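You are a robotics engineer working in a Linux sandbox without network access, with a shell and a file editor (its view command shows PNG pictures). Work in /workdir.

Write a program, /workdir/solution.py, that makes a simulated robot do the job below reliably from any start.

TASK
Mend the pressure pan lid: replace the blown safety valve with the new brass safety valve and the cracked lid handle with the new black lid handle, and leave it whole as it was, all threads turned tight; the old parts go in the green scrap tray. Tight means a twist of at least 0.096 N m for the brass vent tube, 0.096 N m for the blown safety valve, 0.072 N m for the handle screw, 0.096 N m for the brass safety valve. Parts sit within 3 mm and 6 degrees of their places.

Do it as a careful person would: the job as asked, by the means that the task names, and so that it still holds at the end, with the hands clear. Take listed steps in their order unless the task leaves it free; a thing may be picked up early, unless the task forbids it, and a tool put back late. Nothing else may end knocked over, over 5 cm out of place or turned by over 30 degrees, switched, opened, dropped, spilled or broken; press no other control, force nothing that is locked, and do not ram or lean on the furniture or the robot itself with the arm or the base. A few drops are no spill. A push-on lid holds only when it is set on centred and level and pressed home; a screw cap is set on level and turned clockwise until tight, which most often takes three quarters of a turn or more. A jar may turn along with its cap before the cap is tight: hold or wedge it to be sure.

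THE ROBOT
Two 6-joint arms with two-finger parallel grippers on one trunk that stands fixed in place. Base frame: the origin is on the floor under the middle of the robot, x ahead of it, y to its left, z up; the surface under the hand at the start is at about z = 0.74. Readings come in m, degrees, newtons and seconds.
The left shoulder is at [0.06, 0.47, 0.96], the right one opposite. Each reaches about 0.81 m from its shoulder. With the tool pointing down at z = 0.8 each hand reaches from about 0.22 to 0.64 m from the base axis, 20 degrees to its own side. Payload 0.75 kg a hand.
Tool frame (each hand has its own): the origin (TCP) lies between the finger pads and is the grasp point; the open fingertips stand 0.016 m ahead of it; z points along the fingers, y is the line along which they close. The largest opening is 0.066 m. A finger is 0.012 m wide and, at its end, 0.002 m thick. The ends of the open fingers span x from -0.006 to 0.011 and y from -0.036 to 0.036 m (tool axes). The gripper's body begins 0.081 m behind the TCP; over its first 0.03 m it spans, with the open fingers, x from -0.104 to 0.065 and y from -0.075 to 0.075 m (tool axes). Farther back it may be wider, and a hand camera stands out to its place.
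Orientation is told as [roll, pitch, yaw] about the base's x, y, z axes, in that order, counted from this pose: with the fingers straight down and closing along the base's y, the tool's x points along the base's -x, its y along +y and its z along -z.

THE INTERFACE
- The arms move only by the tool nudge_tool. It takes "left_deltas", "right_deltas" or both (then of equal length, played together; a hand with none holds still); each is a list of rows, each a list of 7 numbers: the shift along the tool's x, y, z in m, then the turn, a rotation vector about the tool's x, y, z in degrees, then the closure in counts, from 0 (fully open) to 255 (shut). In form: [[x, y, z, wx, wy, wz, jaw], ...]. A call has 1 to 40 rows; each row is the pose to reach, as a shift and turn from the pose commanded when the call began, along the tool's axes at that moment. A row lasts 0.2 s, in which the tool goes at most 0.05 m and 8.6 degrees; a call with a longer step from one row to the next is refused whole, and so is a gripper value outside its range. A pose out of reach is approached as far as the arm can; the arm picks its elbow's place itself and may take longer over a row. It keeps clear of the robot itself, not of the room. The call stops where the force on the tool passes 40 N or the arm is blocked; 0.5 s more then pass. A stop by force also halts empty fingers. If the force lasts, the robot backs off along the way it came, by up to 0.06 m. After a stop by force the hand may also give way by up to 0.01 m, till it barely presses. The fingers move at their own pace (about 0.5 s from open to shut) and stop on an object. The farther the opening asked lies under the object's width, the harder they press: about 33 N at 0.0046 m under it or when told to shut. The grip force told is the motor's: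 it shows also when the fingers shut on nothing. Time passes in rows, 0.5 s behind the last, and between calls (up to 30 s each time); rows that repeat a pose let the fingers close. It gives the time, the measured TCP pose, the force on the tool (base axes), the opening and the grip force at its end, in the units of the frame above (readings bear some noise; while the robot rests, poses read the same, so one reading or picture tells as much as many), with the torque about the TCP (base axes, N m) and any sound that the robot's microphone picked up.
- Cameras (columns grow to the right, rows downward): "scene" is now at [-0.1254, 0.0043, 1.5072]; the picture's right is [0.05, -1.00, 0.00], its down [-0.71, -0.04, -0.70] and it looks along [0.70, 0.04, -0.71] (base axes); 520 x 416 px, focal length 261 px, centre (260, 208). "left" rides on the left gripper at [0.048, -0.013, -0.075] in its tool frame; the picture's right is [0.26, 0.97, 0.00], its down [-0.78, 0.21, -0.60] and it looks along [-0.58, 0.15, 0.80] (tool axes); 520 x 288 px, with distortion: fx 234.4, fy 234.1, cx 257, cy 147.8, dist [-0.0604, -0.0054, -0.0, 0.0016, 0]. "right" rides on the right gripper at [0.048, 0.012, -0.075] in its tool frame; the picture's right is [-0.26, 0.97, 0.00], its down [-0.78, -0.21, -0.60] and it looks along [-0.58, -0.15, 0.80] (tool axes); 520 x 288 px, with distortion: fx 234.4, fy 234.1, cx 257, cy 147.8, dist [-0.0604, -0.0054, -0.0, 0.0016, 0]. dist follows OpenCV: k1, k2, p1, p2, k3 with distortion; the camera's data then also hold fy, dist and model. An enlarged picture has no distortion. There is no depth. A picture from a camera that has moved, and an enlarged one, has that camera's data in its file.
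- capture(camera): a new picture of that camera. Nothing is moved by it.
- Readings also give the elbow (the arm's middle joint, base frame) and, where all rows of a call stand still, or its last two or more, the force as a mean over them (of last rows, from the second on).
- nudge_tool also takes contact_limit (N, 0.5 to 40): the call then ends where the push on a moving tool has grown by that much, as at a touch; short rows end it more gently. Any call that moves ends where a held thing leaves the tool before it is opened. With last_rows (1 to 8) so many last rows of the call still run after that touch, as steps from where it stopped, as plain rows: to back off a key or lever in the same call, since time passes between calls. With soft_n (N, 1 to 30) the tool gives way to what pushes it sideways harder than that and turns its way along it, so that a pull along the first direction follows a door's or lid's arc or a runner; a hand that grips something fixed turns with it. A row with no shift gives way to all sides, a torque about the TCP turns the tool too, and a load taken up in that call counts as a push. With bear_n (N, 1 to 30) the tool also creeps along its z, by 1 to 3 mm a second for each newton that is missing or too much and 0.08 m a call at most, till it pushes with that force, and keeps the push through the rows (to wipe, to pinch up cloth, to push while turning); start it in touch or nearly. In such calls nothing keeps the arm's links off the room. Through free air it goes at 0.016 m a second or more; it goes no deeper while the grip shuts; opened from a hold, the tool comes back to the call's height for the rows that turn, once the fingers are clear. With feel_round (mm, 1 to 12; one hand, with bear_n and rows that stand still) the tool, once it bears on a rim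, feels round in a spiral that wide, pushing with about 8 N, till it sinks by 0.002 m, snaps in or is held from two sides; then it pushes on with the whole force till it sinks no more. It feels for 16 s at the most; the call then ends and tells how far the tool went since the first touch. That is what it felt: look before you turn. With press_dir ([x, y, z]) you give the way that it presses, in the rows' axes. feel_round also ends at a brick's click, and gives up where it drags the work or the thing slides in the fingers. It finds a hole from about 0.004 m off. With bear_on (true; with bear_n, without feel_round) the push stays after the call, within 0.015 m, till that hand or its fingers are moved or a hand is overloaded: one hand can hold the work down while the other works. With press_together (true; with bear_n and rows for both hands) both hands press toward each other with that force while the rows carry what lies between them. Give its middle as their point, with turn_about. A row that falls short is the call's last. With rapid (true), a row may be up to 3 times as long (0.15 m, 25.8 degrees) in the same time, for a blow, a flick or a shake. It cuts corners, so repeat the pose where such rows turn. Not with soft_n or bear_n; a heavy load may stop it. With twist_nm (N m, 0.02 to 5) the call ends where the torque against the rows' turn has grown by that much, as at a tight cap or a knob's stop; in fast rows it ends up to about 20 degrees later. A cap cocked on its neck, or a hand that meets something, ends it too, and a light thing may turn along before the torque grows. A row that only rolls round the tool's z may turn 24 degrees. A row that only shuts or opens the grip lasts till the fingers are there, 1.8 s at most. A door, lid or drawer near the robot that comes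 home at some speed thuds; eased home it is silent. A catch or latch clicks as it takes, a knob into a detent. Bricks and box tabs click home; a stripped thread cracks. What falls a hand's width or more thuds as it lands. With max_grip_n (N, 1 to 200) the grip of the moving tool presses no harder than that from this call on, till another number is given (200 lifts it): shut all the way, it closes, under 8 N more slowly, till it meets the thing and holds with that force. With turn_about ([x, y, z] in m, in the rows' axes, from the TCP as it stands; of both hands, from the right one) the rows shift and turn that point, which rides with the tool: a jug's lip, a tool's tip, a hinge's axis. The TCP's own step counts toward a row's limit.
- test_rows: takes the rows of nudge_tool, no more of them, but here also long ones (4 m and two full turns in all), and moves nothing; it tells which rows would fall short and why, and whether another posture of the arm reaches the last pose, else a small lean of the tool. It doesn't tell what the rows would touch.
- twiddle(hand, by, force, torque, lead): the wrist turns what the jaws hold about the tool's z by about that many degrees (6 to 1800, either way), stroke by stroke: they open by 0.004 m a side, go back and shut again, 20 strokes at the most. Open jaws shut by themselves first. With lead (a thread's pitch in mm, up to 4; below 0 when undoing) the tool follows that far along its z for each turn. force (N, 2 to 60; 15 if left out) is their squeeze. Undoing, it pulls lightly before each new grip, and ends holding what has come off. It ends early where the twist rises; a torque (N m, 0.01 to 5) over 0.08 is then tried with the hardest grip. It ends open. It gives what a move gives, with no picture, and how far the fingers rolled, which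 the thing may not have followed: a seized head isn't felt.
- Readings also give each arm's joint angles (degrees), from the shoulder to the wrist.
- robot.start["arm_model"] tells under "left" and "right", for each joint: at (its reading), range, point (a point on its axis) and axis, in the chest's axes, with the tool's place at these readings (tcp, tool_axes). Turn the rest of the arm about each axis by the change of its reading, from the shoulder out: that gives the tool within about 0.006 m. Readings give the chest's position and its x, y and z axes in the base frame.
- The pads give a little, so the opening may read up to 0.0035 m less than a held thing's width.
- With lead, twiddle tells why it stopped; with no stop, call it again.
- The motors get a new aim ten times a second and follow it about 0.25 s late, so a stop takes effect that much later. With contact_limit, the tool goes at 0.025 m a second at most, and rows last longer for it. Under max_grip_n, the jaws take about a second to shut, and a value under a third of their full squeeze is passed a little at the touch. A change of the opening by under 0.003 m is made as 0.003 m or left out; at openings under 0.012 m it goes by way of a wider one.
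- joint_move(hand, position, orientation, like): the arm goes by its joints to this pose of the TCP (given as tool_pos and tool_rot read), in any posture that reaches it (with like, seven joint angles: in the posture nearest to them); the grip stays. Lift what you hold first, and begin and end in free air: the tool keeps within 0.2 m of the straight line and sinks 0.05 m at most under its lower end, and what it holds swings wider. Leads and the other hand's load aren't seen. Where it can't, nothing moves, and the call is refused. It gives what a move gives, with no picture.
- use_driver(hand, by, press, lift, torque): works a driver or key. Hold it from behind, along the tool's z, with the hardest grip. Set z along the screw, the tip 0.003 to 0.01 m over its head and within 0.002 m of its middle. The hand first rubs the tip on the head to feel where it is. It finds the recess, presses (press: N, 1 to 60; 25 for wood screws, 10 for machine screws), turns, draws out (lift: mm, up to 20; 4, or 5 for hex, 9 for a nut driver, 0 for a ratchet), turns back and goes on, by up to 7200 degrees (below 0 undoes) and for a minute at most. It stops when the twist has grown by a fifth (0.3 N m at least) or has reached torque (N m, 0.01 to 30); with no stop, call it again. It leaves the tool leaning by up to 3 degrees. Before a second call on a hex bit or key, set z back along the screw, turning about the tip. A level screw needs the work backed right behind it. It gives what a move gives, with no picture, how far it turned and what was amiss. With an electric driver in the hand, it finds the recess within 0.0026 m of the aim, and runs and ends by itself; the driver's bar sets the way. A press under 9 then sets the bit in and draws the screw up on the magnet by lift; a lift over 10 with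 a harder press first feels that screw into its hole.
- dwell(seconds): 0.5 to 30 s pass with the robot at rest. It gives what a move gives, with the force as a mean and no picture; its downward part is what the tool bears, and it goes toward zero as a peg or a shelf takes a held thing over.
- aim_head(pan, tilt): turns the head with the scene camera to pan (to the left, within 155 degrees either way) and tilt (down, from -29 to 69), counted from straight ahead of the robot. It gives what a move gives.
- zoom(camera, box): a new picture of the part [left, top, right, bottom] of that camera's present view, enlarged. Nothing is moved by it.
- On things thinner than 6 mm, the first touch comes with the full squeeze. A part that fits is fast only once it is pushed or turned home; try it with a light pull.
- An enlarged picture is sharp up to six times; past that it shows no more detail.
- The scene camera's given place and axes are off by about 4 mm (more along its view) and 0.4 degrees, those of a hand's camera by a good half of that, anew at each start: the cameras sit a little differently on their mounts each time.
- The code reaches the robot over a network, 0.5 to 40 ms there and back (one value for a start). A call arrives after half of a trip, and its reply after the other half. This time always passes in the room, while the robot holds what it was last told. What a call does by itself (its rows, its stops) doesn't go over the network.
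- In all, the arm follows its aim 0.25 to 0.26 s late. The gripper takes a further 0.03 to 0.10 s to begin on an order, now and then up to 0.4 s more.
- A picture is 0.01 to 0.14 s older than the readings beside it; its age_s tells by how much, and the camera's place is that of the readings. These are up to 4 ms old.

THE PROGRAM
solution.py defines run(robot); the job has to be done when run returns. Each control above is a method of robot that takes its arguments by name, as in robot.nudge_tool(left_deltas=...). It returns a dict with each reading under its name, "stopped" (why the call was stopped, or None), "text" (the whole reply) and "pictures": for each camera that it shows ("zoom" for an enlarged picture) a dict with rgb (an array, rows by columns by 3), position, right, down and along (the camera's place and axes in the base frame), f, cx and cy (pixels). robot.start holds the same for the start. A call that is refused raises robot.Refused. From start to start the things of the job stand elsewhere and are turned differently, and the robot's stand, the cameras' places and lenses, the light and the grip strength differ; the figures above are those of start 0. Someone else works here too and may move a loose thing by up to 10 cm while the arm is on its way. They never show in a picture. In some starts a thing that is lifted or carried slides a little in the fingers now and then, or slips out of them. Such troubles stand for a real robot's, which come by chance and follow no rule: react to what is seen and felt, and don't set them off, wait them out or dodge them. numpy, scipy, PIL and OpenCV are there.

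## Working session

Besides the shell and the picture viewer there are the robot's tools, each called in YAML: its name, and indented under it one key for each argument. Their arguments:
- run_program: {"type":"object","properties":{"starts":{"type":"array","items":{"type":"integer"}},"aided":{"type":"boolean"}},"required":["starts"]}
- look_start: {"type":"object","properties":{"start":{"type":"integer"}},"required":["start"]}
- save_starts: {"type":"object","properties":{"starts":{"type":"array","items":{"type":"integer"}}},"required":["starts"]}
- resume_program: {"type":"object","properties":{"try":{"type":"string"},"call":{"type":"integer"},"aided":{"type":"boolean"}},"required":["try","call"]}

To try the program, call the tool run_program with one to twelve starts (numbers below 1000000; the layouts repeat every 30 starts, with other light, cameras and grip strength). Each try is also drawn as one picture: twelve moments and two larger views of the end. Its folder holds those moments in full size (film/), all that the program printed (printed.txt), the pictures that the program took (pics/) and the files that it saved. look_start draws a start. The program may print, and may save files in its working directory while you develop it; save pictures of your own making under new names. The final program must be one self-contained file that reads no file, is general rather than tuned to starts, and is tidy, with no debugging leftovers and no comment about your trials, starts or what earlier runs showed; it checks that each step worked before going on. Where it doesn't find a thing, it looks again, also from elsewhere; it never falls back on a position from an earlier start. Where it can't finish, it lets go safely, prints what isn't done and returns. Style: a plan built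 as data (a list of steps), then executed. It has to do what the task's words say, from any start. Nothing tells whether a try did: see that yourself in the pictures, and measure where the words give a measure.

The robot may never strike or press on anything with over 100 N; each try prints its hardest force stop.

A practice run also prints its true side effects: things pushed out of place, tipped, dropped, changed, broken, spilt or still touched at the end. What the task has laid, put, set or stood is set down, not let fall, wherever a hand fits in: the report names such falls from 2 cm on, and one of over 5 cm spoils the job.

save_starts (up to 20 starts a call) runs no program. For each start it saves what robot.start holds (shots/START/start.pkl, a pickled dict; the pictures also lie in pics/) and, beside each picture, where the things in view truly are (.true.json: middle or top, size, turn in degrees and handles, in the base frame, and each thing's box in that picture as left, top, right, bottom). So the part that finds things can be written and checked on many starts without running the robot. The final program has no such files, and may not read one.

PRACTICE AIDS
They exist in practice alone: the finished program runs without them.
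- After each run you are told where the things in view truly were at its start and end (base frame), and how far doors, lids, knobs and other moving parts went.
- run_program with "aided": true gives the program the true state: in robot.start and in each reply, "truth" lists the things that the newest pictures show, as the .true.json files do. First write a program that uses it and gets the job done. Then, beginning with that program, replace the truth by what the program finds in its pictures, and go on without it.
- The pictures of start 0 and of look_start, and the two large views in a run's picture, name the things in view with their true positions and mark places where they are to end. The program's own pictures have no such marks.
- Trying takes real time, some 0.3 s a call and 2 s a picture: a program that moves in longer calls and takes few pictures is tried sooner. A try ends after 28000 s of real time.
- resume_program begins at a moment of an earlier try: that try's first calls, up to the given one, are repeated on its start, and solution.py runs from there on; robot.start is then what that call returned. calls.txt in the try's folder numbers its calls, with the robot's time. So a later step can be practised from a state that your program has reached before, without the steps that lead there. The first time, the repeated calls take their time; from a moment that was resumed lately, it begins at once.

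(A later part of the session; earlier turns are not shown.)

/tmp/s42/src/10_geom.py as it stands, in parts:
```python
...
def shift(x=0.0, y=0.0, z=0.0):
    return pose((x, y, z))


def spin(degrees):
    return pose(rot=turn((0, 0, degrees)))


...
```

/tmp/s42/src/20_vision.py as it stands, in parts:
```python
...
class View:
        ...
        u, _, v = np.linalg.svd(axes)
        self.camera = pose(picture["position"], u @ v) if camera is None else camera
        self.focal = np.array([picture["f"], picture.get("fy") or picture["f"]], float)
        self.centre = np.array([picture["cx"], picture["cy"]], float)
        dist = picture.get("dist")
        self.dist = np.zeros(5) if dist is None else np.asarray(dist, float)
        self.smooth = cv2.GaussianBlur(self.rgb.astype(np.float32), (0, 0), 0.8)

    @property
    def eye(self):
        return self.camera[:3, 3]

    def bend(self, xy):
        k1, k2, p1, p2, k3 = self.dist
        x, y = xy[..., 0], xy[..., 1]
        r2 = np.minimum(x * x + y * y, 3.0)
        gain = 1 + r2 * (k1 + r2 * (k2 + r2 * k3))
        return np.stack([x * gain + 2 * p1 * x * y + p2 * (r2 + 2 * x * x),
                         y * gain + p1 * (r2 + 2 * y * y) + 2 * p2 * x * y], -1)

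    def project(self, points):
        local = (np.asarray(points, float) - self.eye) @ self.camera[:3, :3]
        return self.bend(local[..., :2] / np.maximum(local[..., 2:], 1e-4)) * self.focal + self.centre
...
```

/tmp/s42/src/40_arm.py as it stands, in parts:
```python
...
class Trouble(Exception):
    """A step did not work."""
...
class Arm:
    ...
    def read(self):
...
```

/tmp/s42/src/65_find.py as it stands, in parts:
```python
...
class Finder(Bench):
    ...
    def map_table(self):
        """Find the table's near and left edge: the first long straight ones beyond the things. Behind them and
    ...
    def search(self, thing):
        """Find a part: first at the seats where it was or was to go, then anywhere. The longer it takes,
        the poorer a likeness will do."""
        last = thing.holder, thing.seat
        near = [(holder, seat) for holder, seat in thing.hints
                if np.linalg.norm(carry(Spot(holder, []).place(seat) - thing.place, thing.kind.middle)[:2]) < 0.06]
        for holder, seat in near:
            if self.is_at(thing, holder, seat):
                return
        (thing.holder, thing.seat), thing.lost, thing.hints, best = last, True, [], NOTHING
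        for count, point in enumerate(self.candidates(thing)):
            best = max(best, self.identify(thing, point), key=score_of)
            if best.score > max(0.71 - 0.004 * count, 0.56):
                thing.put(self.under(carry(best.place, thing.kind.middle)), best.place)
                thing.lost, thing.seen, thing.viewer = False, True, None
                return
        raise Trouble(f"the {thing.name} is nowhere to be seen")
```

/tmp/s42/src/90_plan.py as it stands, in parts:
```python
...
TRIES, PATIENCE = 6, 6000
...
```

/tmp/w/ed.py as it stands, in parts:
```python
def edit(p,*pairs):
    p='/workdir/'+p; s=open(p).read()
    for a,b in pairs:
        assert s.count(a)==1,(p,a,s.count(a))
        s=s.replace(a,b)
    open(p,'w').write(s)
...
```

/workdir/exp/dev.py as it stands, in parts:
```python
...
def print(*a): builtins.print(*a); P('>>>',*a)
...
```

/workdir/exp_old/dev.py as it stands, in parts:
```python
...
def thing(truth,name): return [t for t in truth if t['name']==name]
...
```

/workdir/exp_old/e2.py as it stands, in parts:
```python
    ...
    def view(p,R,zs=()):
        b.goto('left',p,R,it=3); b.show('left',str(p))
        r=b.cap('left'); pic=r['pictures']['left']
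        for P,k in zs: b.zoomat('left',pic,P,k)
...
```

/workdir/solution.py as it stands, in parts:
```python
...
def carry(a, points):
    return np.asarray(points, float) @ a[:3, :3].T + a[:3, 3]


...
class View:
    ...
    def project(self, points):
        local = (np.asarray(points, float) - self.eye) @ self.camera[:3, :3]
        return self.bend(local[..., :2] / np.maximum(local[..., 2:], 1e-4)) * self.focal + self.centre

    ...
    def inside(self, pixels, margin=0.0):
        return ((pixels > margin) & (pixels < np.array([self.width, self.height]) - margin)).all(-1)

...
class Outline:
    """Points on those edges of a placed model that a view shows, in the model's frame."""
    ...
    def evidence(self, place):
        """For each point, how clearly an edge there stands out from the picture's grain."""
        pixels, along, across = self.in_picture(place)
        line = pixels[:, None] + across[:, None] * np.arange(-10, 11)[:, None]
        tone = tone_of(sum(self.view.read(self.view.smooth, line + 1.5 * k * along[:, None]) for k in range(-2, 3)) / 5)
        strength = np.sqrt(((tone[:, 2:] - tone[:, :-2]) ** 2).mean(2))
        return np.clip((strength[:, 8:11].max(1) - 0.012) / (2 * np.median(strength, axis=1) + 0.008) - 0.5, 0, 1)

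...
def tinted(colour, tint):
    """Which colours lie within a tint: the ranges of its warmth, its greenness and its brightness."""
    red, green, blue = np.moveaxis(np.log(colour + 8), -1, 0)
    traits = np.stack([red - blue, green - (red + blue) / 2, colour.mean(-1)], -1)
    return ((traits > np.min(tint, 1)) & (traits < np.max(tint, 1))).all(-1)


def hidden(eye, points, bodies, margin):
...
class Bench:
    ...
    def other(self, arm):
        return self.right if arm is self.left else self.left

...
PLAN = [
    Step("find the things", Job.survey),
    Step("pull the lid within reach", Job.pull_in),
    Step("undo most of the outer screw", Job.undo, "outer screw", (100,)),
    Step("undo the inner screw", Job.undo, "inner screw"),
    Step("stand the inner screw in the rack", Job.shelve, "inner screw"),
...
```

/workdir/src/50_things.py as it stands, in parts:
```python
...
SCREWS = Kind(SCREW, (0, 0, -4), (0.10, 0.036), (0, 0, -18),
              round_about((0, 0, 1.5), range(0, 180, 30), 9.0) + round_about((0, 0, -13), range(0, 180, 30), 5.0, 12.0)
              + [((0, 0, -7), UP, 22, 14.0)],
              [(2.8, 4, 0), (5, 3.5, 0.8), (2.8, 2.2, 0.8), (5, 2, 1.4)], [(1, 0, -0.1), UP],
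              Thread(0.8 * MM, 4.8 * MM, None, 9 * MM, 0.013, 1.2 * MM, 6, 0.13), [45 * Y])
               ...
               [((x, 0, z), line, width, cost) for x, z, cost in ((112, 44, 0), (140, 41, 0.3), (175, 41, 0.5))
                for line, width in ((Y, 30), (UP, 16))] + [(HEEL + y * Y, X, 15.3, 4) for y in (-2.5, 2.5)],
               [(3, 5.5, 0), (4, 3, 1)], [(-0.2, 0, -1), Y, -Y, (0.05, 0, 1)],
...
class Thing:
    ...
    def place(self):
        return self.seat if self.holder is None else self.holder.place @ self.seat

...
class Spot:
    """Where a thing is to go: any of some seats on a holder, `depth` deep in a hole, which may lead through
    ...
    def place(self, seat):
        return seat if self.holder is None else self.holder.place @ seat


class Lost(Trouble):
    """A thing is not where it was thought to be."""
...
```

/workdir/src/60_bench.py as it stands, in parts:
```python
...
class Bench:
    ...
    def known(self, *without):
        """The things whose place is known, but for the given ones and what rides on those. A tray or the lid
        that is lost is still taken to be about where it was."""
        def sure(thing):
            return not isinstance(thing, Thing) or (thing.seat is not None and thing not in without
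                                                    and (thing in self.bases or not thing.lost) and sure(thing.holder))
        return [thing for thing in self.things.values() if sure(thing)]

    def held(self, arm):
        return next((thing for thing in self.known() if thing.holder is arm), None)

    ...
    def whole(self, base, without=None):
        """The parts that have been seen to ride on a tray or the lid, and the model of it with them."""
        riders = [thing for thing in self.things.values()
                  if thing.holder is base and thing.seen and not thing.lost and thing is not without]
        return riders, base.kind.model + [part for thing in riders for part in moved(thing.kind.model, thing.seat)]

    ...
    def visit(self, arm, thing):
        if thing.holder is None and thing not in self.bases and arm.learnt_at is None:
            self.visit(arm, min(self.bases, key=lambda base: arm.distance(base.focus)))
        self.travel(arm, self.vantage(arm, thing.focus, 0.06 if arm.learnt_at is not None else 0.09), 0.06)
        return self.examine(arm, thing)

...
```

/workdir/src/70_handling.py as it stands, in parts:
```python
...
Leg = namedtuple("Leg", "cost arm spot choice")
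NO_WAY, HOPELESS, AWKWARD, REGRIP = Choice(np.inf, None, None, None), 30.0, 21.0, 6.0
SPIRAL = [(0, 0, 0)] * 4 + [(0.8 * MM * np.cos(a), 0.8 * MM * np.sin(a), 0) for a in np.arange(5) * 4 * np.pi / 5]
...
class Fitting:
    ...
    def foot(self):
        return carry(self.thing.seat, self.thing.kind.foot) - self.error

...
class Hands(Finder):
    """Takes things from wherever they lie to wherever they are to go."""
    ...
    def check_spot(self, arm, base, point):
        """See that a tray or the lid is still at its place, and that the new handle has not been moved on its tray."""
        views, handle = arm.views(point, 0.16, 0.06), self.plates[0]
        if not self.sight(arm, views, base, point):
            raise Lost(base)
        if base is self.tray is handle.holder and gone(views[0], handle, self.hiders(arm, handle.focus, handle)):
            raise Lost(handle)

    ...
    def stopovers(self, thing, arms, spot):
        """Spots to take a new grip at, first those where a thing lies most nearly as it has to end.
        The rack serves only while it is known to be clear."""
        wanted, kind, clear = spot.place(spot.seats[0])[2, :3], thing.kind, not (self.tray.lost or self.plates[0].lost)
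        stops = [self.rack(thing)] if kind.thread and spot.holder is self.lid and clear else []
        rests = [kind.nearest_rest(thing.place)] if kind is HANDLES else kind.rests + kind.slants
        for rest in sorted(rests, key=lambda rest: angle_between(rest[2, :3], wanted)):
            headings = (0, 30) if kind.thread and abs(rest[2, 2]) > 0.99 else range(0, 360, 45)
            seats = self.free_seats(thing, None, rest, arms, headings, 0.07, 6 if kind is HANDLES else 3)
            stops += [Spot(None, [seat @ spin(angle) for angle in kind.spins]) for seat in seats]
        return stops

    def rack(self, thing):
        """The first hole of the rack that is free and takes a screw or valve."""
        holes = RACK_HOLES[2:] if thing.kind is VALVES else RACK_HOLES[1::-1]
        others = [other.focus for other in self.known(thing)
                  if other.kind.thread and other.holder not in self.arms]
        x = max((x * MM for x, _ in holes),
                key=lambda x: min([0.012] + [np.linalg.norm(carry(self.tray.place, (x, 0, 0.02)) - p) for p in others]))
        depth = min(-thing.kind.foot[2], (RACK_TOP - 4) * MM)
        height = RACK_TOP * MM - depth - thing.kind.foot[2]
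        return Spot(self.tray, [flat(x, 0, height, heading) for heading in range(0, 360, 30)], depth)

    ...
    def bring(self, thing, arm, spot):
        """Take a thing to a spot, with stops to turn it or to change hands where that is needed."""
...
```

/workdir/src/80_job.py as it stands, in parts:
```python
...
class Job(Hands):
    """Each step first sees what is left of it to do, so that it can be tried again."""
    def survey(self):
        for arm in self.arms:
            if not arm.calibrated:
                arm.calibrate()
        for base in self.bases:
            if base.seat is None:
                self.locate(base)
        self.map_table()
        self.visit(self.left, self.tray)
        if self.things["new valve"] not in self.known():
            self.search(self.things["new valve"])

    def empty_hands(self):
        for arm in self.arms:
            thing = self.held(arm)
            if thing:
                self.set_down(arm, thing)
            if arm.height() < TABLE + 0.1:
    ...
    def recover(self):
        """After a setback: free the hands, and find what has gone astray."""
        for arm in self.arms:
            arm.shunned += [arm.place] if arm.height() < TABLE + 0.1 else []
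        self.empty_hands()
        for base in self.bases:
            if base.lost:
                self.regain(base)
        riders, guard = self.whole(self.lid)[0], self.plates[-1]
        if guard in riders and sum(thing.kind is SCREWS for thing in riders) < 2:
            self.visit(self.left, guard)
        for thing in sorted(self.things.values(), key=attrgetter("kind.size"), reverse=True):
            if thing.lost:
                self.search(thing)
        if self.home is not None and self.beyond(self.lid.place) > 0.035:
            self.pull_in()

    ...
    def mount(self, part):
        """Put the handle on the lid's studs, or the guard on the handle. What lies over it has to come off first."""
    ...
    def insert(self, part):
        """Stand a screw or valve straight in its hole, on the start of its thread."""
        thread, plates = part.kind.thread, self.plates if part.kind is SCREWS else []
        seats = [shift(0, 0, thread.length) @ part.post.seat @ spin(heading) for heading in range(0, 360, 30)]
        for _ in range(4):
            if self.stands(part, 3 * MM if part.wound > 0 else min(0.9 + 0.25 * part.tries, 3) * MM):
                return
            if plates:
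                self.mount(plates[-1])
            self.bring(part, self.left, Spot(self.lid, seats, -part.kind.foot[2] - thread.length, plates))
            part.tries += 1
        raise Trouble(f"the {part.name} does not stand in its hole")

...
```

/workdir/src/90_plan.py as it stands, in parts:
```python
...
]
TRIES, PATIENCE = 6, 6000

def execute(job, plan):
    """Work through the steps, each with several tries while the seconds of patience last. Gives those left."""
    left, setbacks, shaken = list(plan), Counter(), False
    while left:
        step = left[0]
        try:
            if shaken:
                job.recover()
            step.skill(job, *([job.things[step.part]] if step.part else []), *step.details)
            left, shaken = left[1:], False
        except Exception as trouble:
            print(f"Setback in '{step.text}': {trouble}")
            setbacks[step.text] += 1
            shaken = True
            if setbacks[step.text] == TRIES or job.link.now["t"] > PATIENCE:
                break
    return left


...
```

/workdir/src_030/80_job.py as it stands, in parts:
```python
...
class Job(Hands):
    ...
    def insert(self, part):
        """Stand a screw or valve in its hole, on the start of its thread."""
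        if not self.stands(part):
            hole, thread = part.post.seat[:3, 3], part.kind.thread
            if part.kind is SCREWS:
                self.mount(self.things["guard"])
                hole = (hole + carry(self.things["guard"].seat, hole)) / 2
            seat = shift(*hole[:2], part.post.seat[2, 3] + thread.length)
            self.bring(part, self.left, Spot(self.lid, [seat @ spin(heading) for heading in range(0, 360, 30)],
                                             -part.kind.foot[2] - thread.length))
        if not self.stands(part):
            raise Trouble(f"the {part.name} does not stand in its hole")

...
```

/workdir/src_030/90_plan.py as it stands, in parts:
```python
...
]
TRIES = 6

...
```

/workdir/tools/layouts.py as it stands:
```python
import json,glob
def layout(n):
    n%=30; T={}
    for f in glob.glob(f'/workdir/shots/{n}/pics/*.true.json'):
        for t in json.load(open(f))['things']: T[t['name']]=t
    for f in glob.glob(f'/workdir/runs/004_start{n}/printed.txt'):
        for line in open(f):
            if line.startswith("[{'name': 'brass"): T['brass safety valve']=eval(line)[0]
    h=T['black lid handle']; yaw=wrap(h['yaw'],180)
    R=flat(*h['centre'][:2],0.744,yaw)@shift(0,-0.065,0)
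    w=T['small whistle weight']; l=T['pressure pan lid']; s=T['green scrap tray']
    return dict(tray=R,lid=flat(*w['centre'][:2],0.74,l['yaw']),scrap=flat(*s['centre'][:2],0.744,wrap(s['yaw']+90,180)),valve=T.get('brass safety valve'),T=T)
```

```bash
cd /workdir; sed -n 292,336p src/70_handling.py; cat src/60_bench.py
```

```text
        raise Trouble(f"the {way.thing.name} does not go into its place")

    def peck(self, way, aside):
        """Try once to lower a held thing into its hole, or through the plates. Tells whether that worked."""
        depth = way.spot.depth
        way.aim(depth - (MM if way.spot.plates else 0), aside)
        if way.sink(depth - 3.2 * MM) > 1.6 * MM:
            self.compare(way.arm, way.thing, way.spot.holder, way.point(depth))
            way.learn()
            return False
        if way.spot.plates:
            way.aim(depth - 4.5 * MM, way.holes()[0])
            return way.sink(depth - 5.7 * MM) < 2 * MM
        if depth > 5.2 * MM:
            way.plumb(MM)
        return way.sink(0.0, spare=MM) < max(2 * MM, depth / 3)

    def find_stud(self, way):
        """Under the plates, peck on till a screw's tip has dropped into its stud. Tells whether it may be let go.
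        Pressed on the stud's rim it could jump, so one that keeps missing is in the end dropped from just above."""
        way.plumb(STUD_THREAD + 1.5 * MM)
        for nudge in SPIRAL[2:6]:
            way.aim(STUD_THREAD, nudge)
            if way.sink(-0.5 * MM) < 1.7 * MM:
                return True
            way.lift(STUD_THREAD + 2.5 * MM)
        way.thing.tries += 1
        return way.thing.tries > 3

    def release(self, arm, thing, base, off, opening):
        """Let go of a thing, which then lies `off` from where it was held, and see that it does."""
        arm.bear(2)
        thing.put(base, pose(off) @ thing.place if base else thing.kind.settled(thing.place))
        self.withdraw(arm, opening)
        if base:
            base.stray = NUDGED
        self.examine(arm, thing)

    def trim(self, arm, thing):
        """Slide a held part that rests on the lid till it is seen to be in its place."""
        for _ in range(4):
            arm.bear()
            self.compare(arm, thing, self.lid, carry(self.lid.place, thing.kind.foot))
            goal, foot = self.lid.place @ inv(thing.seat), carry(thing.seat, thing.kind.foot)
            if np.abs(arm.miss(goal, foot)[[0, 1, 5]] / (0.6 * MM, 0.6 * MM, 1.2)).max() < 1:


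# ---------------------------------------------------------------- the bench: seeing it and moving over it

STILL, NUDGED, UNSURE, WAY_OFF = (0.7 * MM, 0.4), (2 * MM, 2.0), (9 * MM, 4.0), (22 * MM, 6.0)
IN_HAND = [((1.2 * MM, 0.3 * MM, 1.2 * MM), (1.5, 3, 2)), ((4 * MM, 0.5 * MM, 4 * MM), (4, 14, 8)),
           ((9 * MM, 1 * MM, 9 * MM), (6, 32, 10))]
BY_ITS_HEAD = [((2 * MM, 0.5 * MM, 2 * MM), (8, 8, 1)), IN_HAND[-1]]
PLAY = {HANDLES: ((0.4 * MM, 0.4 * MM, 0.03 * MM), (0.03, 0.03, 1.5)), GUARDS: ((MM, MM, 0.03 * MM), (0.03, 0.03, 3.0))}
AT_REST = [((1.5 * MM, 1.5 * MM, 0.6 * MM), (2, 2, 3)), ((8 * MM, 8 * MM, 1.5 * MM), (5, 5, 14))]


class Bench:
    """The two arms and what they know of the things on the table."""

    def __init__(self, robot):
        self.link = Link(robot)
        self.left, self.right = self.arms = Arm(self.link, "left"), Arm(self.link, "right")
        self.lid, self.tray, self.scrap = self.bases = (
            Thing("lid", LIDS), Thing("repair tray", TRAYS), Thing("scrap tray", SCRAPS))
        things = [*self.bases,
                  Thing("cracked handle", HANDLES, FADED, self.lid, np.eye(4)),
                  Thing("guard", GUARDS, STEEL, self.lid, np.eye(4)),
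                  Thing("inner screw", SCREWS, STEEL, self.lid, INNER.seat, INNER),
                  Thing("outer screw", SCREWS, STEEL, self.lid, OUTER.seat, OUTER),
                  Thing("blown valve", VALVES, SOOTY, self.lid, VENT.seat, VENT, seen=False),
                  Thing("new handle", HANDLES, BLACK, self.tray, shift(-144.4 * MM, 65.9 * MM, 4 * MM)),
                  Thing("screwdriver", DRIVERS, BRASS, self.tray, shift(0, -62.5 * MM, 4 * MM), seen=False),
                  Thing("new valve", VALVES, BRASS, post=VENT)]
        self.things = {thing.name: thing for thing in things}
        self.plates = [self.things["new handle"], self.things["guard"]]
        self.edges, self.home, self.parking = None, None, False

    def other(self, arm):
        return self.right if arm is self.left else self.left

    def nearest_arm(self, point, rather=None):
        return min(self.arms, key=lambda arm: arm.distance(point) - 0.12 * (arm is (rather or self.left)))

    def known(self, *without):
        """The things whose place is known, but for the given ones and what rides on those. A tray or the lid
        that is lost is still taken to be about where it was."""
        def sure(thing):
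            return not isinstance(thing, Thing) or (thing.seat is not None and thing not in without
                                                    and (thing in self.bases or not thing.lost) and sure(thing.holder))
        return [thing for thing in self.things.values() if sure(thing)]

    def held(self, arm):
        return next((thing for thing in self.known() if thing.holder is arm), None)

    def solids(self, *without):
        return [part.moved(thing.place) for thing in self.known(*without) if thing.holder not in self.arms
                for part in thing.kind.model if part.blocks]

    def hiders(self, arm, point, *without):
        """What may stand between an arm's camera and a point."""
        near = [thing for thing in self.known()
                if thing not in without and np.linalg.norm(thing.focus - point) < 0.1 + thing.kind.size]
        return [arm.in_view()] + [(thing.kind.model, thing.place, (0.7 if thing.seen else 2) * MM) for thing in near]

    def whole(self, base, without=None):
        """The parts that have been seen to ride on a tray or the lid, and the model of it with them."""
        riders = [thing for thing in self.things.values()
                  if thing.holder is base and thing.seen and not thing.lost and thing is not without]
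        return riders, base.kind.model + [part for thing in riders for part in moved(thing.kind.model, thing.seat)]

    # ------------------------------------------------------------ the hand cameras

    def sight(self, arm, views, base, point, without=None):
        """Correct the place of a tray or the lid, and the arm's joint offsets. Tells whether it was there."""
        things = self.whole(base, without)[0]
        loose = [thing for thing in things if base is self.lid and not thing.post]
        model = base.kind.model + [part for thing in things if thing not in loose
                                   for part in moved(thing.kind.model, thing.seat)]
        riders = [Rider(thing.kind.model, thing.seat, np.eye(4) if self.misfit(thing) < 3.5 * MM else thing.seat,
                        doubts(*PLAY[thing.kind]), thing.kind.foot) for thing in loose]
        strays = [base.stray, UNSURE] if base.viewer is arm else [UNSURE, WAY_OFF]
        seen = arm.sight(views, model, base.place, carry(inv(base.place), point), strays,
                         self.hiders(arm, point, base, *things), riders)
        if seen.score >= FAIR:
            base.seat, base.viewer, base.stray = seen.place, arm, STILL
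            for thing, seat in zip(loose, seen.seats):
                thing.seat = seat
        return seen.score >= FAIR or seen.count < 30

    def misfit(self, part, seat=np.eye(4)):
        """How far the screw holes of the handle or the guard lie from where they are at a seat on the lid."""
        holes = [INNER.seat[:3, 3], OUTER.seat[:3, 3]]
        off = carry(part.seat, holes) - carry(seat, holes)
        seated = part.holder is self.lid and off[:, 2].max() < 2.6 * MM
        return np.linalg.norm(off[:, :2], axis=1).max() if seated else np.inf

    def refit(self, arm, views, thing, slacks):
        """Correct the place of a part. `slacks` say how far it may have shifted and turned: along the tool's
        axes if it is held, else along the table's. Tells whether it was there."""
        axes = thing.place[:3, :3].T @ (arm.place[:3, :3] if thing.holder is arm else np.eye(3))
        seen, _ = find_any(views, thing.kind.model, thing.place, [doubts(*slack, axes) for slack in slacks],
                           thing.kind.focus, self.hiders(arm, thing.focus, thing))
        if seen.score >= PLAIN:
            thing.put(thing.holder, seen.place)
            thing.seen, thing.viewer = True, arm
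            self.ground(arm, thing)
        return seen.score >= PLAIN

    def ground(self, arm, thing):
        """A part on the bare table that seems to float or to be sunk in tells how far the arm's shoulder sags."""
        hold, sag = inv(arm.place) @ thing.place, TABLE - carry(thing.place, thing.kind.points)[:, 2].min()
        if thing.holder is None and abs(sag) < 9 * MM:
            arm.offsets[1] += sag / arm.slopes(carry(hold, thing.kind.middle))[2, 1]
            thing.put(None, arm.place @ hold)

    def examine(self, arm, thing, point=None, slacks=AT_REST):
        """Look at a thing from where the hand is, and at what it lies on."""
        point = thing.focus if point is None else point
        views = arm.views(point, *thing.kind.spans)
        base = thing if thing in self.bases else thing.holder
        if base in self.bases and not self.sight(arm, views, base, point, None if base is thing else thing):
            raise Lost(base)
        if base is None and thing.viewer is not arm:
            slacks = slacks[1:]
        if base is not thing and not self.refit(arm, views[::-1] if base and thing.seen else views, thing, slacks):
            raise Lost(thing)
        return views

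    def vantage(self, arm, point, height, side=0.0):
        """A pose from which the hand's camera has a clear view of a point."""
        way = point - arm.chain.points[0]
        facing = pose(point, turn((0, 0, np.degrees(np.arctan2(way[1], way[0])))))
        upright = spin(side) @ pose(rot=DOWNWARD) @ shift(0, 0, -height - TIP[2])
        poses = [facing @ pose(rot=turn((0, -lean, 0))) @ upright for lean in (0, 12, 24, 36)]
        strains = [arm.strain(tool) + 0.5 * k for k, tool in enumerate(poses)]
        return poses[int(np.argmin(strains))]

    def visit(self, arm, thing):
        if thing.holder is None and thing not in self.bases and arm.learnt_at is None:
            self.visit(arm, min(self.bases, key=lambda base: arm.distance(base.focus)))
        self.travel(arm, self.vantage(arm, thing.focus, 0.06 if arm.learnt_at is not None else 0.09), 0.06)
        return self.examine(arm, thing)

    # ------------------------------------------------------------ moving

    def outline(self, arm, opening=None):
        """Points of the hand and of what it holds, in the tool's frame."""
        thing = self.held(arm)
        if thing:
            return np.vstack([hand_points(arm.opening), carry(thing.seat, thing.kind.points)])
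        return np.vstack([hand_points(arm.opening), hand_points(opening or arm.opening)])

    def travel(self, arm, goal, opening=None):
        """Go up, across and down again, no higher than it takes to clear everything. A long load may droop."""
        if self.other(arm).distance(self.other(arm).place[:3, 3]) > 0.3 and not self.parking:
            self.park(self.other(arm))
        end = arm.posture(goal)
        if end is None:
            raise Trouble(f"a place is out of the {arm.side} arm's reach")
        start, points, solids = arm.place, self.outline(arm, opening), self.solids()
        shares = np.linspace(0, 1, 2 + int(max(gap(start, goal)[0] / 0.02, np.abs(end - arm.joints).max() / 6)))
        path = [arm.chain.forward(arm.joints + arm.offsets + share * (end - arm.joints)) for share in shares]
        load, level = self.held(arm), min(start[2, 3], goal[2, 3])
        margin = 14 * MM + min(load.kind.size, gap(start, goal)[0]) / 10 if load else 22 * MM
        margin = 45 * MM if any(thing.lost for thing in self.things.values()) else margin
        for share, tool in zip(shares, path):
            tool[2, 3] = max(level, start[2, 3] + share * (goal[2, 3] - start[2, 3]))
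            while clearance(solids, carry(tool, points), margin) < margin:
                level = tool[2, 3] = tool[2, 3] + 4 * MM
        for tool in path:
            tool[2, 3] = max(tool[2, 3], level)
        if level > start[2, 3] + 3 * MM:
            arm.move(path[0], pace=0.012)
        arm.move(*path[1:], opening=opening)
        if level > goal[2, 3] + 3 * MM:
            arm.move(goal, pace=0.012)

    def park(self, arm):
        """Take an arm out of the way and out of the head camera's view."""
        goal = pose(arm.chain.points[0] * (1, 1.17, 0) + (0.22, 0, 1.08), DOWNWARD)
        if gap(arm.place, goal)[0] > 0.04:
            self.parking = True
            try:
                if arm.height() < TABLE + 0.12:
                    arm.move(shift(0, 0, 0.05) @ arm.place, pace=0.012)
                self.travel(arm, goal)
            finally:
                self.parking = False

    # ------------------------------------------------------------ finding room

    def room(self, points, solids):
        """How far points lie, seen from above, from what stands higher than they do."""
        out = np.ones(len(points))
        for solid in solids:
            if solid.points[:, 2].max() > points[0, 2]:
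                hull = ConvexHull(solid.points[:, :2]).equations
                out = np.minimum(out, (points[:, :2] @ hull[:, :2].T + hull[:, 2]).max(1))
        return out

    def brink(self, points):
        """How far points lie from the table's edge."""
        return -(points[:, :2] @ self.edges[:, :2].T + self.edges[:, 2]).max(1)

    def free_seats(self, thing, holder, rest, arms, headings=range(0, 360, 45), margin=0.04, places=1):
        """For each heading the best free seats on a tray's floor or the table, the best first. They keep well
        away from where a lost thing was."""
        if holder:
            half, frame = holder.kind.model[0].points.max(0) - 0.025, holder.place @ shift(0, 0, 4 * MM)
        else:
            half, frame = (0.175, 0.6), shift(0.47, 0.15, TABLE)
        grid = np.array(list(product(np.arange(-half[0], half[0], 0.015), np.arange(-half[1], half[1], 0.015), [0])))
        middles, solids = carry(frame, grid), self.solids(thing)
        astray = [part.moved(other.place) for other in self.things.values() if other.lost and other.seat is not None
                  for part in other.kind.model if part.blocks]
        effort = np.linalg.norm(middles - thing.focus, axis=1) / 0.3
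        for arm in arms:
            effort += (np.maximum(np.abs(arm.distance(middles) - 0.4) - 0.09, 0) / 0.05) ** 2
        options = []
        for heading in headings:
            shadow = carry(spin(heading) @ rest, thing.kind.points) * (1, 1, 0)
            shadow = shadow[np.unique((shadow / 0.018).round(), axis=0, return_index=True)[1]] + 2 * MM * UP
            points = carry(frame, (grid[:, None] + shadow).reshape(-1, 3))
            room = np.minimum(self.room(points, solids), self.room(points, astray) - 0.07).reshape(len(grid), -1).min(1)
            brink = self.brink(points).reshape(len(grid), -1).min(1) if holder is None else 1.0
            cost = (effort + 20 * np.maximum(1 - room / margin, 0) ** 2 + 100 * (room < 0.004)
                    + (np.maximum(0.045 - brink, 0) / 0.005) ** 2)
            for _ in range(places):
                seat = frame @ flat(*grid[cost.argmin()], heading) @ rest
                options.append((cost.min(), inv(holder.place) @ seat if holder else seat))
                cost[np.linalg.norm(grid - grid[cost.argmin()], axis=1) < max(0.4 / places, 0.04)] = np.inf
        options.sort(key=lambda option: option[0])
        return [seat for cost, seat in options if cost < options[0][0] + (2 if holder else 16)]
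```

```bash
cd /workdir; tar czf old/src_044.tgz src; cat > /tmp/w/e45.py <<'EOF'
exec(open('/tmp/w/ed.py').read())
edit('src/80_job.py',
('''        self.map_table()
        self.visit(self.left, self.tray)
        if self.things["new valve"] not in self.known():
            self.search(self.things["new valve"])
''','''        self.map_table()
        self.check_tray()
        if self.things["new valve"] not in self.known():
            self.search(self.things["new valve"])
            self.check_tray()

    def check_tray(self):
        self.visit(self.left, self.tray)
        self.check_spot(self.left, self.tray, self.tray.focus)
'''),
('''        thread, plates = part.kind.thread, self.plates if part.kind is SCREWS else []
        seats = [shift(0, 0, thread.length) @ part.post.seat @ spin(heading) for heading in range(0, 360, 30)]
        for _ in range(4):
''','''        for _ in range(4):
'''),
('''            if plates:
                self.mount(plates[-1])
            self.bring(part, self.left, Spot(self.lid, seats, -part.kind.foot[2] - thread.length, plates))
''','''            if part.kind is SCREWS:
                self.mount(self.plates[-1])
            self.bring(part, self.left, self.hole(part, self.plates if part.kind is SCREWS else []))
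'''))
edit('src/70_handling.py',
('30.0, 21.0, 6.0','30.0, 24.0, 6.0'),
('''        The rack serves only while it is known to be clear."""
        wanted, kind, clear = spot.place(spot.seats[0])[2, :3], thing.kind, not (self.tray.lost or self.plates[0].lost)
        stops = [self.rack(thing)] if kind.thread and spot.holder is self.lid and clear else []
''','''        The rack serves only while it is known to be clear; else a screw goes back into the lid."""
        wanted, kind, stops = spot.place(spot.seats[0])[2, :3], thing.kind, []
        plates = sorted((part for part in self.whole(self.lid)[0] if not part.post), key=size_of, reverse=True)
        if kind.thread and spot.holder is self.lid and not (self.tray.lost or self.plates[0].lost):
            stops = [self.rack(thing)]
        elif kind is SCREWS and spot.holder is self.lid and len(plates) == 2 and not self.lid.lost:
            stops = [self.hole(thing, plates)]
'''),
('''    def rack(self, thing):
''','''    def hole(self, thing, plates):
        """The hole in the lid, under some plates, in which a screw or valve stands on the start of its thread."""
        length = thing.kind.thread.length
        seats = [shift(0, 0, length) @ thing.post.seat @ spin(heading) for heading in range(0, 360, 30)]
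        return Spot(self.lid, seats, -thing.kind.foot[2] - length, plates)

    def rack(self, thing):
'''))
edit('src/50_things.py', ('X, 15.3, 4) for y','X, 15.3, 7) for y'))
edit('src/80_job.py', ('key=attrgetter("kind.size"), reverse=True','key=size_of, reverse=True'))
edit('src/65_find.py',
('''                return
        raise Trouble(f"the {thing.name} is nowhere to be seen")''','''                return
            if self.link.late:
                break
        raise Trouble(f"the {thing.name} is nowhere to be seen")'''))
edit('src/90_plan.py',
('TRIES, PATIENCE = 6, 6000','TRIES = 6'),
('''    """Work through the steps, each with several tries while the seconds of patience last. Gives those left."""''',
 '''    """Work through the steps, each with several tries, while there is time. Gives those that are left."""'''),
('''    while left:
''','''    while left and not job.link.late:
'''),
(''' == TRIES or job.link.now["t"] > PATIENCE:''',' == TRIES:'))
EOF
python3 /tmp/w/e45.py; grep -n "attrgetter\|cost_of =\|score_of =" src/*.py; sed -n 1,75p src/40_arm.py; grep -n "PATIENCE" -r exp tools | head
```

```text
src/10_geom.py:10:from operator import attrgetter
src/20_vision.py:6:score_of, cost_of = attrgetter("score"), attrgetter("cost")


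# ---------------------------------------------------------------- the arms

JOINTS = [0, 1, 3, 4, 5, 6]
LEAD_UP = np.array([0.10, 0.52, 0.32, 0.10, 0.12, 0.10])
LEAD_DOWN = np.array([0.10, 0.98, 0.30, 0.10, 0.12, 0.10])
MOST_LEAD = np.array([1.0, 2.5, 1.5, 0.6, 0.6, 0.6])
LEAD_AT_REST = (LEAD_UP - LEAD_DOWN) / 2
SOFTNESS = np.array([0.1, 0.22, 0.18, 0.0, 0.0, 0.0])
OFFSET_DOUBT = np.array([1.0, 1.0, 1.0, 2.0, 2.0, 2.0])
STICK = np.array([0.08, 0.12, 0.12, 0.10, 0.10, 0.10])
JOINT_CHOICES = [[j for j in range(6) if k >> j & 1] for k in range(1, 64)]
SHUT = 255.0
WRIST = np.array([0.0, 0.0, -0.2])


def jaw_for(opening):
    return float(np.interp(opening / MM, [0.0, 11.8, 14.0, 26.9, 45.1, 66.1], [SHUT, 210, 200, 150, 80, 0]))


class Trouble(Exception):
    """A step did not work."""


class Link:
    """Calls the robot and keeps its newest readings."""

    def __init__(self, robot):
        self.robot, self.now, self.arms = robot, robot.start, []

    def call(self, control, **arguments):
        reply = getattr(self.robot, control)(**arguments)
        if "left_tool_pos" in reply:
            self.now = reply
            for arm in self.arms:
                arm.read()
        return reply

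    def picture(self, camera):
        return self.call("capture", camera=camera)["pictures"][camera]

    def enlarged(self, camera, lens, point, span):
        """A picture that is about `span` high at a point. `lens` is the camera's whole view."""
        times = min(lens.height / (span * lens.scale(point)), 6.0)
        if times < 1.1:
            return self.picture(camera)
        half = np.array([lens.width, lens.height]) / times / 2
        middle = np.clip(lens.project(point), half, (lens.width, lens.height) - half)
        corners = [float(x) for x in (*(middle - half), *(middle + half))]
        return self.call("zoom", camera=camera, box=corners)["pictures"]["zoom"]


class Chain:
    """The kinematics of one arm, angles in degrees."""

    def __init__(self, model, chest):
        self.zero = np.array(model["at"])[JOINTS]
        self.limits = np.array(model["range"])[JOINTS]
        self.points = carry(chest, np.array(model["point"])[JOINTS])
        self.axes = unit(np.array(model["axis"])[JOINTS]) @ chest[:3, :3].T
        u, _, v = np.linalg.svd(np.array(model["tool_axes"]).T)
        self.end = chest @ pose(model["tcp"], u @ v)

    def walk(self, joints):
        """The tool's pose, and a point on each joint's axis with its direction."""
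        motion, points, axes = np.eye(4), [], []
        for point, axis, angle in zip(self.points, self.axes, joints - self.zero):
            points.append(carry(motion, point)), axes.append(motion[:3, :3] @ axis)
            rot = turn(axis * angle)
            motion = motion @ pose(point - rot @ point, rot)
        return motion @ self.end, np.array(points), np.array(axes)

    def forward(self, joints):
        return self.walk(joints)[0]
```

```bash
cd /workdir; cat > /tmp/w/e45b.py <<'EOF'
exec(open('/tmp/w/ed.py').read())
edit('src/20_vision.py', ('score_of, cost_of = attrgetter("score"), attrgetter("cost")','score_of, cost_of, size_of = attrgetter("score"), attrgetter("cost"), attrgetter("kind.size")'))
edit('src/40_arm.py',
('WRIST = np.array([0.0, 0.0, -0.2])\n','WRIST = np.array([0.0, 0.0, -0.2])\nPATIENCE = 4600.0\n'),
('''    def picture(self, camera):
''','''    @property
    def late(self):
        """Whether the seconds of patience are used up."""
        return self.now["t"] > PATIENCE

    def picture(self, camera):
'''))
EOF
python3 /tmp/w/e45b.py; python3 tools/lint.py; cat mk.sh; sed -n 1,60p tools/mockdev.py
```

```text
undefined set()
2631 lines; longest 120
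#!/bin/bash
cat src/*.py exp/dev.py "$@" > solution.py; python3 -c "import ast;ast.parse(open('solution.py').read())"
python3 tools/dups.py
"""The mock with the dev wrappers on top, through run(), to catch crashes in dev code."""
import os,sys; os.makedirs('/tmp/md',exist_ok=True); os.chdir('/tmp/md')
src=open('/workdir/tools/mock.py').read().split("_seize=Hands.seize")[0]; exec(src)
class FV: id=0; camera=np.eye(4)
Arm.views=lambda s,point,*spans:[FV()]*len(spans)
_mz=Hands.seize
def seize(s,arm,thing,c): WIDTH[arm.side]=c.grip.width-0.0013; _mz(s,arm,thing,c)
Hands.seize=seize
_me=Job.engage
def eng(s,part,sign): WIDTH['left']=0.017 if part.kind is VALVES else 0.0077; return _me(s,part,sign)
Job.engage=eng
ONCE=[False,True]; MOCK=1
Job.lid_follows=lambda s,arm,start,h: bool(ONCE) and ONCE.pop(0)
for f in ('dev','watch','opt',*sys.argv[2:]): exec(compile(open(f'/workdir/exp/{f}.py').read(),f,'exec'))
LAST[0]=(1,1,0)
_ji=Job.__init__
class Hold(list):
    def __getattr__(s,k): return getattr(s[0],k)
JOB=Hold([None])
n=int(sys.argv[1]); LAY=layout(n); run(Robot(n))
```

```bash
cd /workdir; cat exp/moved.py; cat tools/mock.py | head -80; (timeout 200 python3 tools/mockdev.py 5 2>&1 | tail -15)
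```

```text
# ---- fault injection: move the new handle on its tray behind the program's back
DEADLINE[0]=1e9 if 'MOCK' in globals() else 2950
logged(Hands,'room_to_roll',lambda s,o,n,thing,rest,memo:('  ROOM',o[0].side,[(carry(x,thing.kind.middle)[:2]*1e3).round().tolist()+[round(yaw_of(x))] for x in o[1].seats]))
_ro=Hands.roll_over
def _roll(s,arm,thing,c):
    P(' ROLL',arm.side,'cost %.1f'%c.cost,'from',thing.place[2,:3]*10,'to',c.seat[2,:3]*10,true_of(thing)); _ro(s,arm,thing,c); P(' ROLLED',thing.place[2,:3]*10,true_of(thing))
Hands.roll_over=_roll
_gone=gone
def gone(*a):
    o=_gone(*a); P('  gone',o); return o
def extra(job):
    at=np.array(job.link.robot.start['left_tool_pos']); rng=np.random.default_rng(int(abs(at.sum())*1e5))
    real=any(np.abs(at-p).max()<3e-4 for p in ([0.4604,0.3,1.0009],[0.3201,0.1498,1.0529]))
    h=job.things['new handle']; arm=job.left; K=h.kind
    def shove(job):
        home=h.seat; job.visit(arm,h); c=job.choose(arm,h,h.place,Spot(job.tray,[h.seat])); job.take(arm,h,c)
        for _ in range(30):
            off=np.array([rng.uniform(-0.03,0.03),rng.uniform(-0.09,-0.045),0]); roll=rng.choice([0,54,-54,54,-54])
            mid=carry(job.tray.place@home,K.middle)
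            T=pose(mid+job.tray.place[:3,:3]@off)@spin(rng.uniform(-18,18))@pose(-mid)@job.tray.place@home@inv(h.seat)@pose(TIP)@pose(rot=turn(roll*X))@pose(-TIP)
            pts=np.vstack([hand_points(0.06),carry(h.seat,K.points)])
            while clearance(job.solids(h),carry(T,pts),0.006)<0.006: T[2,3]+=0.002
            if arm.strain(T)<8: break
        job.travel(arm,T); arm.grip(0.066); h.put(None,h.place); arm.move(arm.place@shift(0,0,-0.07),pace=0.008); job.visit(arm,job.lid)
        h.holder,h.seat,h.lost,h.hints,h.viewer=job.tray,home,False,[],None
        print('shoved',off*1e3,roll,[(t['centre'],t['tilt']) for t in TRUTH.get('black lid handle',(0,[]))[1]])
    def stand(job):
        job.visit(job.nearest_arm(h.focus),h); job.stand_up(h); print('STOOD',true_of(h),round(_time.time()-T0))
    end=[Step('stand up',stand),PLAN[5],PLAN[6],PLAN[7]]
    PLAN[:]=PLAN[:5]+end if real else [PLAN[0],Step('shove',shove),PLAN[1],PLAN[3],PLAN[4]]+end
    print('real' if real else 'injected')
"""Kinematic mock: runs the plan with perception stubbed out. usage: mock.py layouts..."""
import glob,pickle,time,sys
for f in sorted(glob.glob('/workdir/src/*.py')): exec(compile(open(f).read(),f,'exec'))
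exec(open('/workdir/tools/layouts.py').read())
np.set_printoptions(precision=2,suppress=True,linewidth=200)
class Robot:
    class Refused(Exception): pass
    def __init__(s,n):
        s.start=pickle.load(open(f'/workdir/shots/{n}/start.pkl','rb')); s.now={k:v for k,v in s.start.items() if k!='pictures'}; s.t=0; s.calls=0; s.pics=0
    tests=0
    def test_rows(s,**k):
        side='left' if 'left_deltas' in k else 'right'; a=getattr(JOB,side); r=np.array(k[side+'_deltas'])[-1]; s.tests+=1
        T=a.chain.forward(a.aim)@pose(r[:3],turn(r[3:6]))
        x=carry(T,MM*np.array([(-55,71,-220),(-55,-71,-220),(78,0,-131),(18,84,-10),(18,-84,-10)]))[:,0].min()
        return {'text':'row 4 (x' if x<0.16 else 'ok'}
    def nudge_tool(s,**k):
        side='left' if 'left_deltas' in k else 'right'; a=getattr(JOB,side); rows=np.array(k[side+'_deltas'])
        assert 1<=len(rows)<=40,len(rows)
        prev=np.eye(4); base=a.chain.forward(a.aim); q=a.aim
        for r in rows:
            T=pose(r[:3],turn(r[3:6])); d,ang=gap(prev,T); w=turn_of(prev[:3,:3].T@T[:3,:3]); prev=T
            if d>0.05 or (ang>8.6 and not(ang<=24 and np.linalg.norm(w[:2])<0.05 and d<1e-4)): raise RuntimeError(('step too long',d,ang,w))
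            c=a.chain.solve(base@T,q); q=c
            j=a.joints if 'j' not in dir() else j
            j=np.clip(j,c-LEAD_UP,c+LEAD_DOWN)
        T=a.chain.forward(j); s.t+=0.2*len(rows)+0.5; s.calls+=1
        s.now[side+'_tool_pos']=T[:3,3]; s.now[side+'_tool_rot']=Rotation.from_matrix(T[:3,:3]@DOWNWARD).as_euler('xyz',degrees=True)
        s.now[side+'_joint angles']=np.insert(j,2,0)
        lead=(c-j)[:3]; wr=a.chain.walk(j)[1][4]
        s.now[side+'_wrist_force']=np.linalg.lstsq(-np.degrees(a.chain.slopes(j,wr)[:3,:3]).T,lead/SOFTNESS[:3]/(1 if a.touching else 2),rcond=None)[0]
        jaw=rows[-1][6]; s.now[side+'_opening']=np.interp(-jaw,[-255,-210,-200,-150,-80,0],[0,11.8,14,26.9,45.1,66.1])*MM
        if jaw==255: s.now[side+'_opening']=WIDTH[side]
        s.now['stopped']='twist' if 'twist_nm' in k else None
        return dict(s.now)
WIDTH={}
def views(s,point,*spans): JOB.link.robot.pics+=len(spans); return [None]*len(spans)
Arm.views=views; Arm.calibrate=lambda s:None
def sight(s,arm,views,base,point,without=None): arm.learnt_at=arm.joints; base.viewer=arm; return True
def refit(s,arm,views,thing,slacks): thing.viewer=arm; thing.seen=True; return True
Bench.sight=sight; Bench.refit=refit
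Job.lid_follows=lambda *a:False; gone=lambda *a:False
SIGN=[1]
def face_of(*a): return None
def sameness(a,b): return 0.9 if SIGN[0]>0 else 0.2
_mw=Job.wrench
def wr(s,part,sign,needed): SIGN[0]=sign; return _mw(s,part,sign,needed)
Job.wrench=wr
def locate(s,b):
    s.park(s.left); s.park(s.right)
    l=LAY[{'lid':'lid','repair tray':'tray','scrap tray':'scrap'}[b.name]].copy(); l[2,3]=0.74; b.seat=l
def map_table(s):
    x=s.tray.place[0,3]; s.edges=np.array([[-1,0,x-0.23],[0,1,-s.tray.place[1,3]-0.22],[1,0,-x-0.2]])
def search(s,t):
    v=LAY['valve'] or dict(centre=(0.45,0.57,0.749),yaw=0,tilt=0)
    R=turn((0,0,v['yaw']))@turn((v['tilt'],0,0)); t.seat=pose(np.array(v['centre'])-R@(0,0,0.0025)+(0,0,0.0005),R); t.lost=False
Job.locate=locate; Job.map_table=map_table; Job.search=search
_seize=Hands.seize
def lean(T): return round(angle_between(T[:3,2],-UP))
def seize(s,arm,thing,c):
    WIDTH[arm.side]=c.grip.width-0.0013; T=thing.place@c.grip.tool
    if V: print('   take',arm.side,thing.name,'cost %.1f'%c.cost,'lean',lean(T),'open',round(c.opening*1e3),'tip',carry(c.grip.tool,TIP)*1e3,'q',arm.posture(T).round())
    _seize(s,arm,thing,c)
Hands.seize=seize
_put=Hands.put
def put(s,arm,thing,spot,c):
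    T=spot.place(c.seat)@inv(thing.seat)
    if V: print('   put',arm.side,thing.name,spot.holder and spot.holder.name,c.seat[:3,3]*1e3,round(yaw_of(c.seat)),'cost %.1f'%c.cost,'lean',lean(T),'open',round(c.opening*1e3),'q',arm.posture(T).round())
    else: print(' ',thing.name.split()[0]+thing.name.split()[-1][0],'%.0f/%d'%(c.cost,lean(T)),end='')
    _put(s,arm,thing,spot,c)
Hands.put=put
_eng=Job.engage
def eng(s,part,sign): WIDTH['left']=0.017 if part.kind is VALVES else 0.0077; return _eng(s,part,sign)
Job.engage=eng
V='-v' in sys.argv
for n in [int(a) for a in sys.argv[1:] if a[0]!='-']:
    LAY=layout(n); r=Robot(n); JOB=Job(r); t0=time.time(); print(n,end=' ')
    for st in PLAN:
        t=time.time(); L=JOB.lid.seat
        left=execute(JOB,[st])
        if st.skill is Job.pull_in: print('drag',((JOB.lid.seat-L)[:2,3]*1e3).round(),round(yaw_of(JOB.lid.seat)-yaw_of(L)),end=' ')
Setback in 'stand the inner screw in the rack': the inner screw is not free yet
left: [] real 63
```

```bash
cd /workdir; cat > exp/oncegone.py <<'EOF'
_cs=Hands.check_spot; SEEN=set()
def _check(s,arm,base,point):
    t=s.held(arm)
    if t and base is s.tray and t.kind is SCREWS and t.name not in SEEN:
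        SEEN.add(t.name); raise Lost(s.plates[0])
    _cs(s,arm,base,point)
Hands.check_spot=_check
_pp=Hands.put
def _put2(s,arm,thing,spot,c):
    print('PUT',thing.name,spot.holder and spot.holder.name,round(spot.depth*1e3,1),[p.name for p in spot.plates],round(c.cost,1)); _pp(s,arm,thing,spot,c)
Hands.put=_put2
_ms=Job.search
def _srch(s,t):
    if t.name=='new handle': t.lost=False; print('found handle')
    else: _ms(s,t)
Job.search=_srch
EOF
timeout 250 python3 tools/mockdev.py 7 oncegone 2>&1 | tail -30
```

```text
Setback in 'stand the inner screw in the rack': the inner screw is not free yet
PUT inner screw repair tray 15.0 [] 0.2
Setback in 'stand the inner screw in the rack': the new handle is not where it was
PUT inner screw lid 13.2 ['cracked handle', 'guard'] 0.2
found handle
PUT inner screw repair tray 15.0 [] 0.2
PUT outer screw repair tray 15.0 [] 0.5
Setback in 'stand the outer screw in the rack': the new handle is not where it was
PUT outer screw lid 13.2 ['cracked handle', 'guard'] 0.6
found handle
PUT outer screw repair tray 15.0 [] 0.1
PUT guard repair tray 0.0 [] 0.3
PUT cracked handle scrap tray 0.0 [] 0.4
PUT blown valve scrap tray 0.0 [] 1.3
PUT new valve lid 3.0 [] 0.2
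PUT new handle lid 5.4 [] 0.8
PUT guard lid 0.0 [] 0.5
PUT inner screw lid 13.2 ['new handle', 'guard'] 0.0
PUT outer screw lid 13.2 ['new handle', 'guard'] 0.8
left: [] real 92
```

```bash
cd /workdir; cat > exp/surveyonly.py <<'EOF'
PATIENCE=260.0; PLAN[:]=PLAN[:1]
_gone=gone
def gone(view,thing,others):
    outline, body = Outline(view, thing.kind.model, thing.place, others), carry(thing.place,thing.kind.points * (1, 0.6, 1))
    shown = view.inside(view.project(body), 1) & ~hidden(view.eye, body, [other[:2] for other in others], 0.0)
    o=_gone(view,thing,others)
    print('gone',o,len(outline.points),int(shown.sum()),len(outline.points) and round(float(outline.evidence(thing.place).mean()),2),shown.any() and round(float(tinted(view.read(view.smooth, view.project(body[None, shown])), thing.tint).mean()),2))
    return o
def leave(job): print('t',job.link.now['t'])
EOF
cat src/*.py exp/surveyonly.py > solution.py; python3 -c "import ast;ast.parse(open('solution.py').read())"
```

```text
(no output)
```

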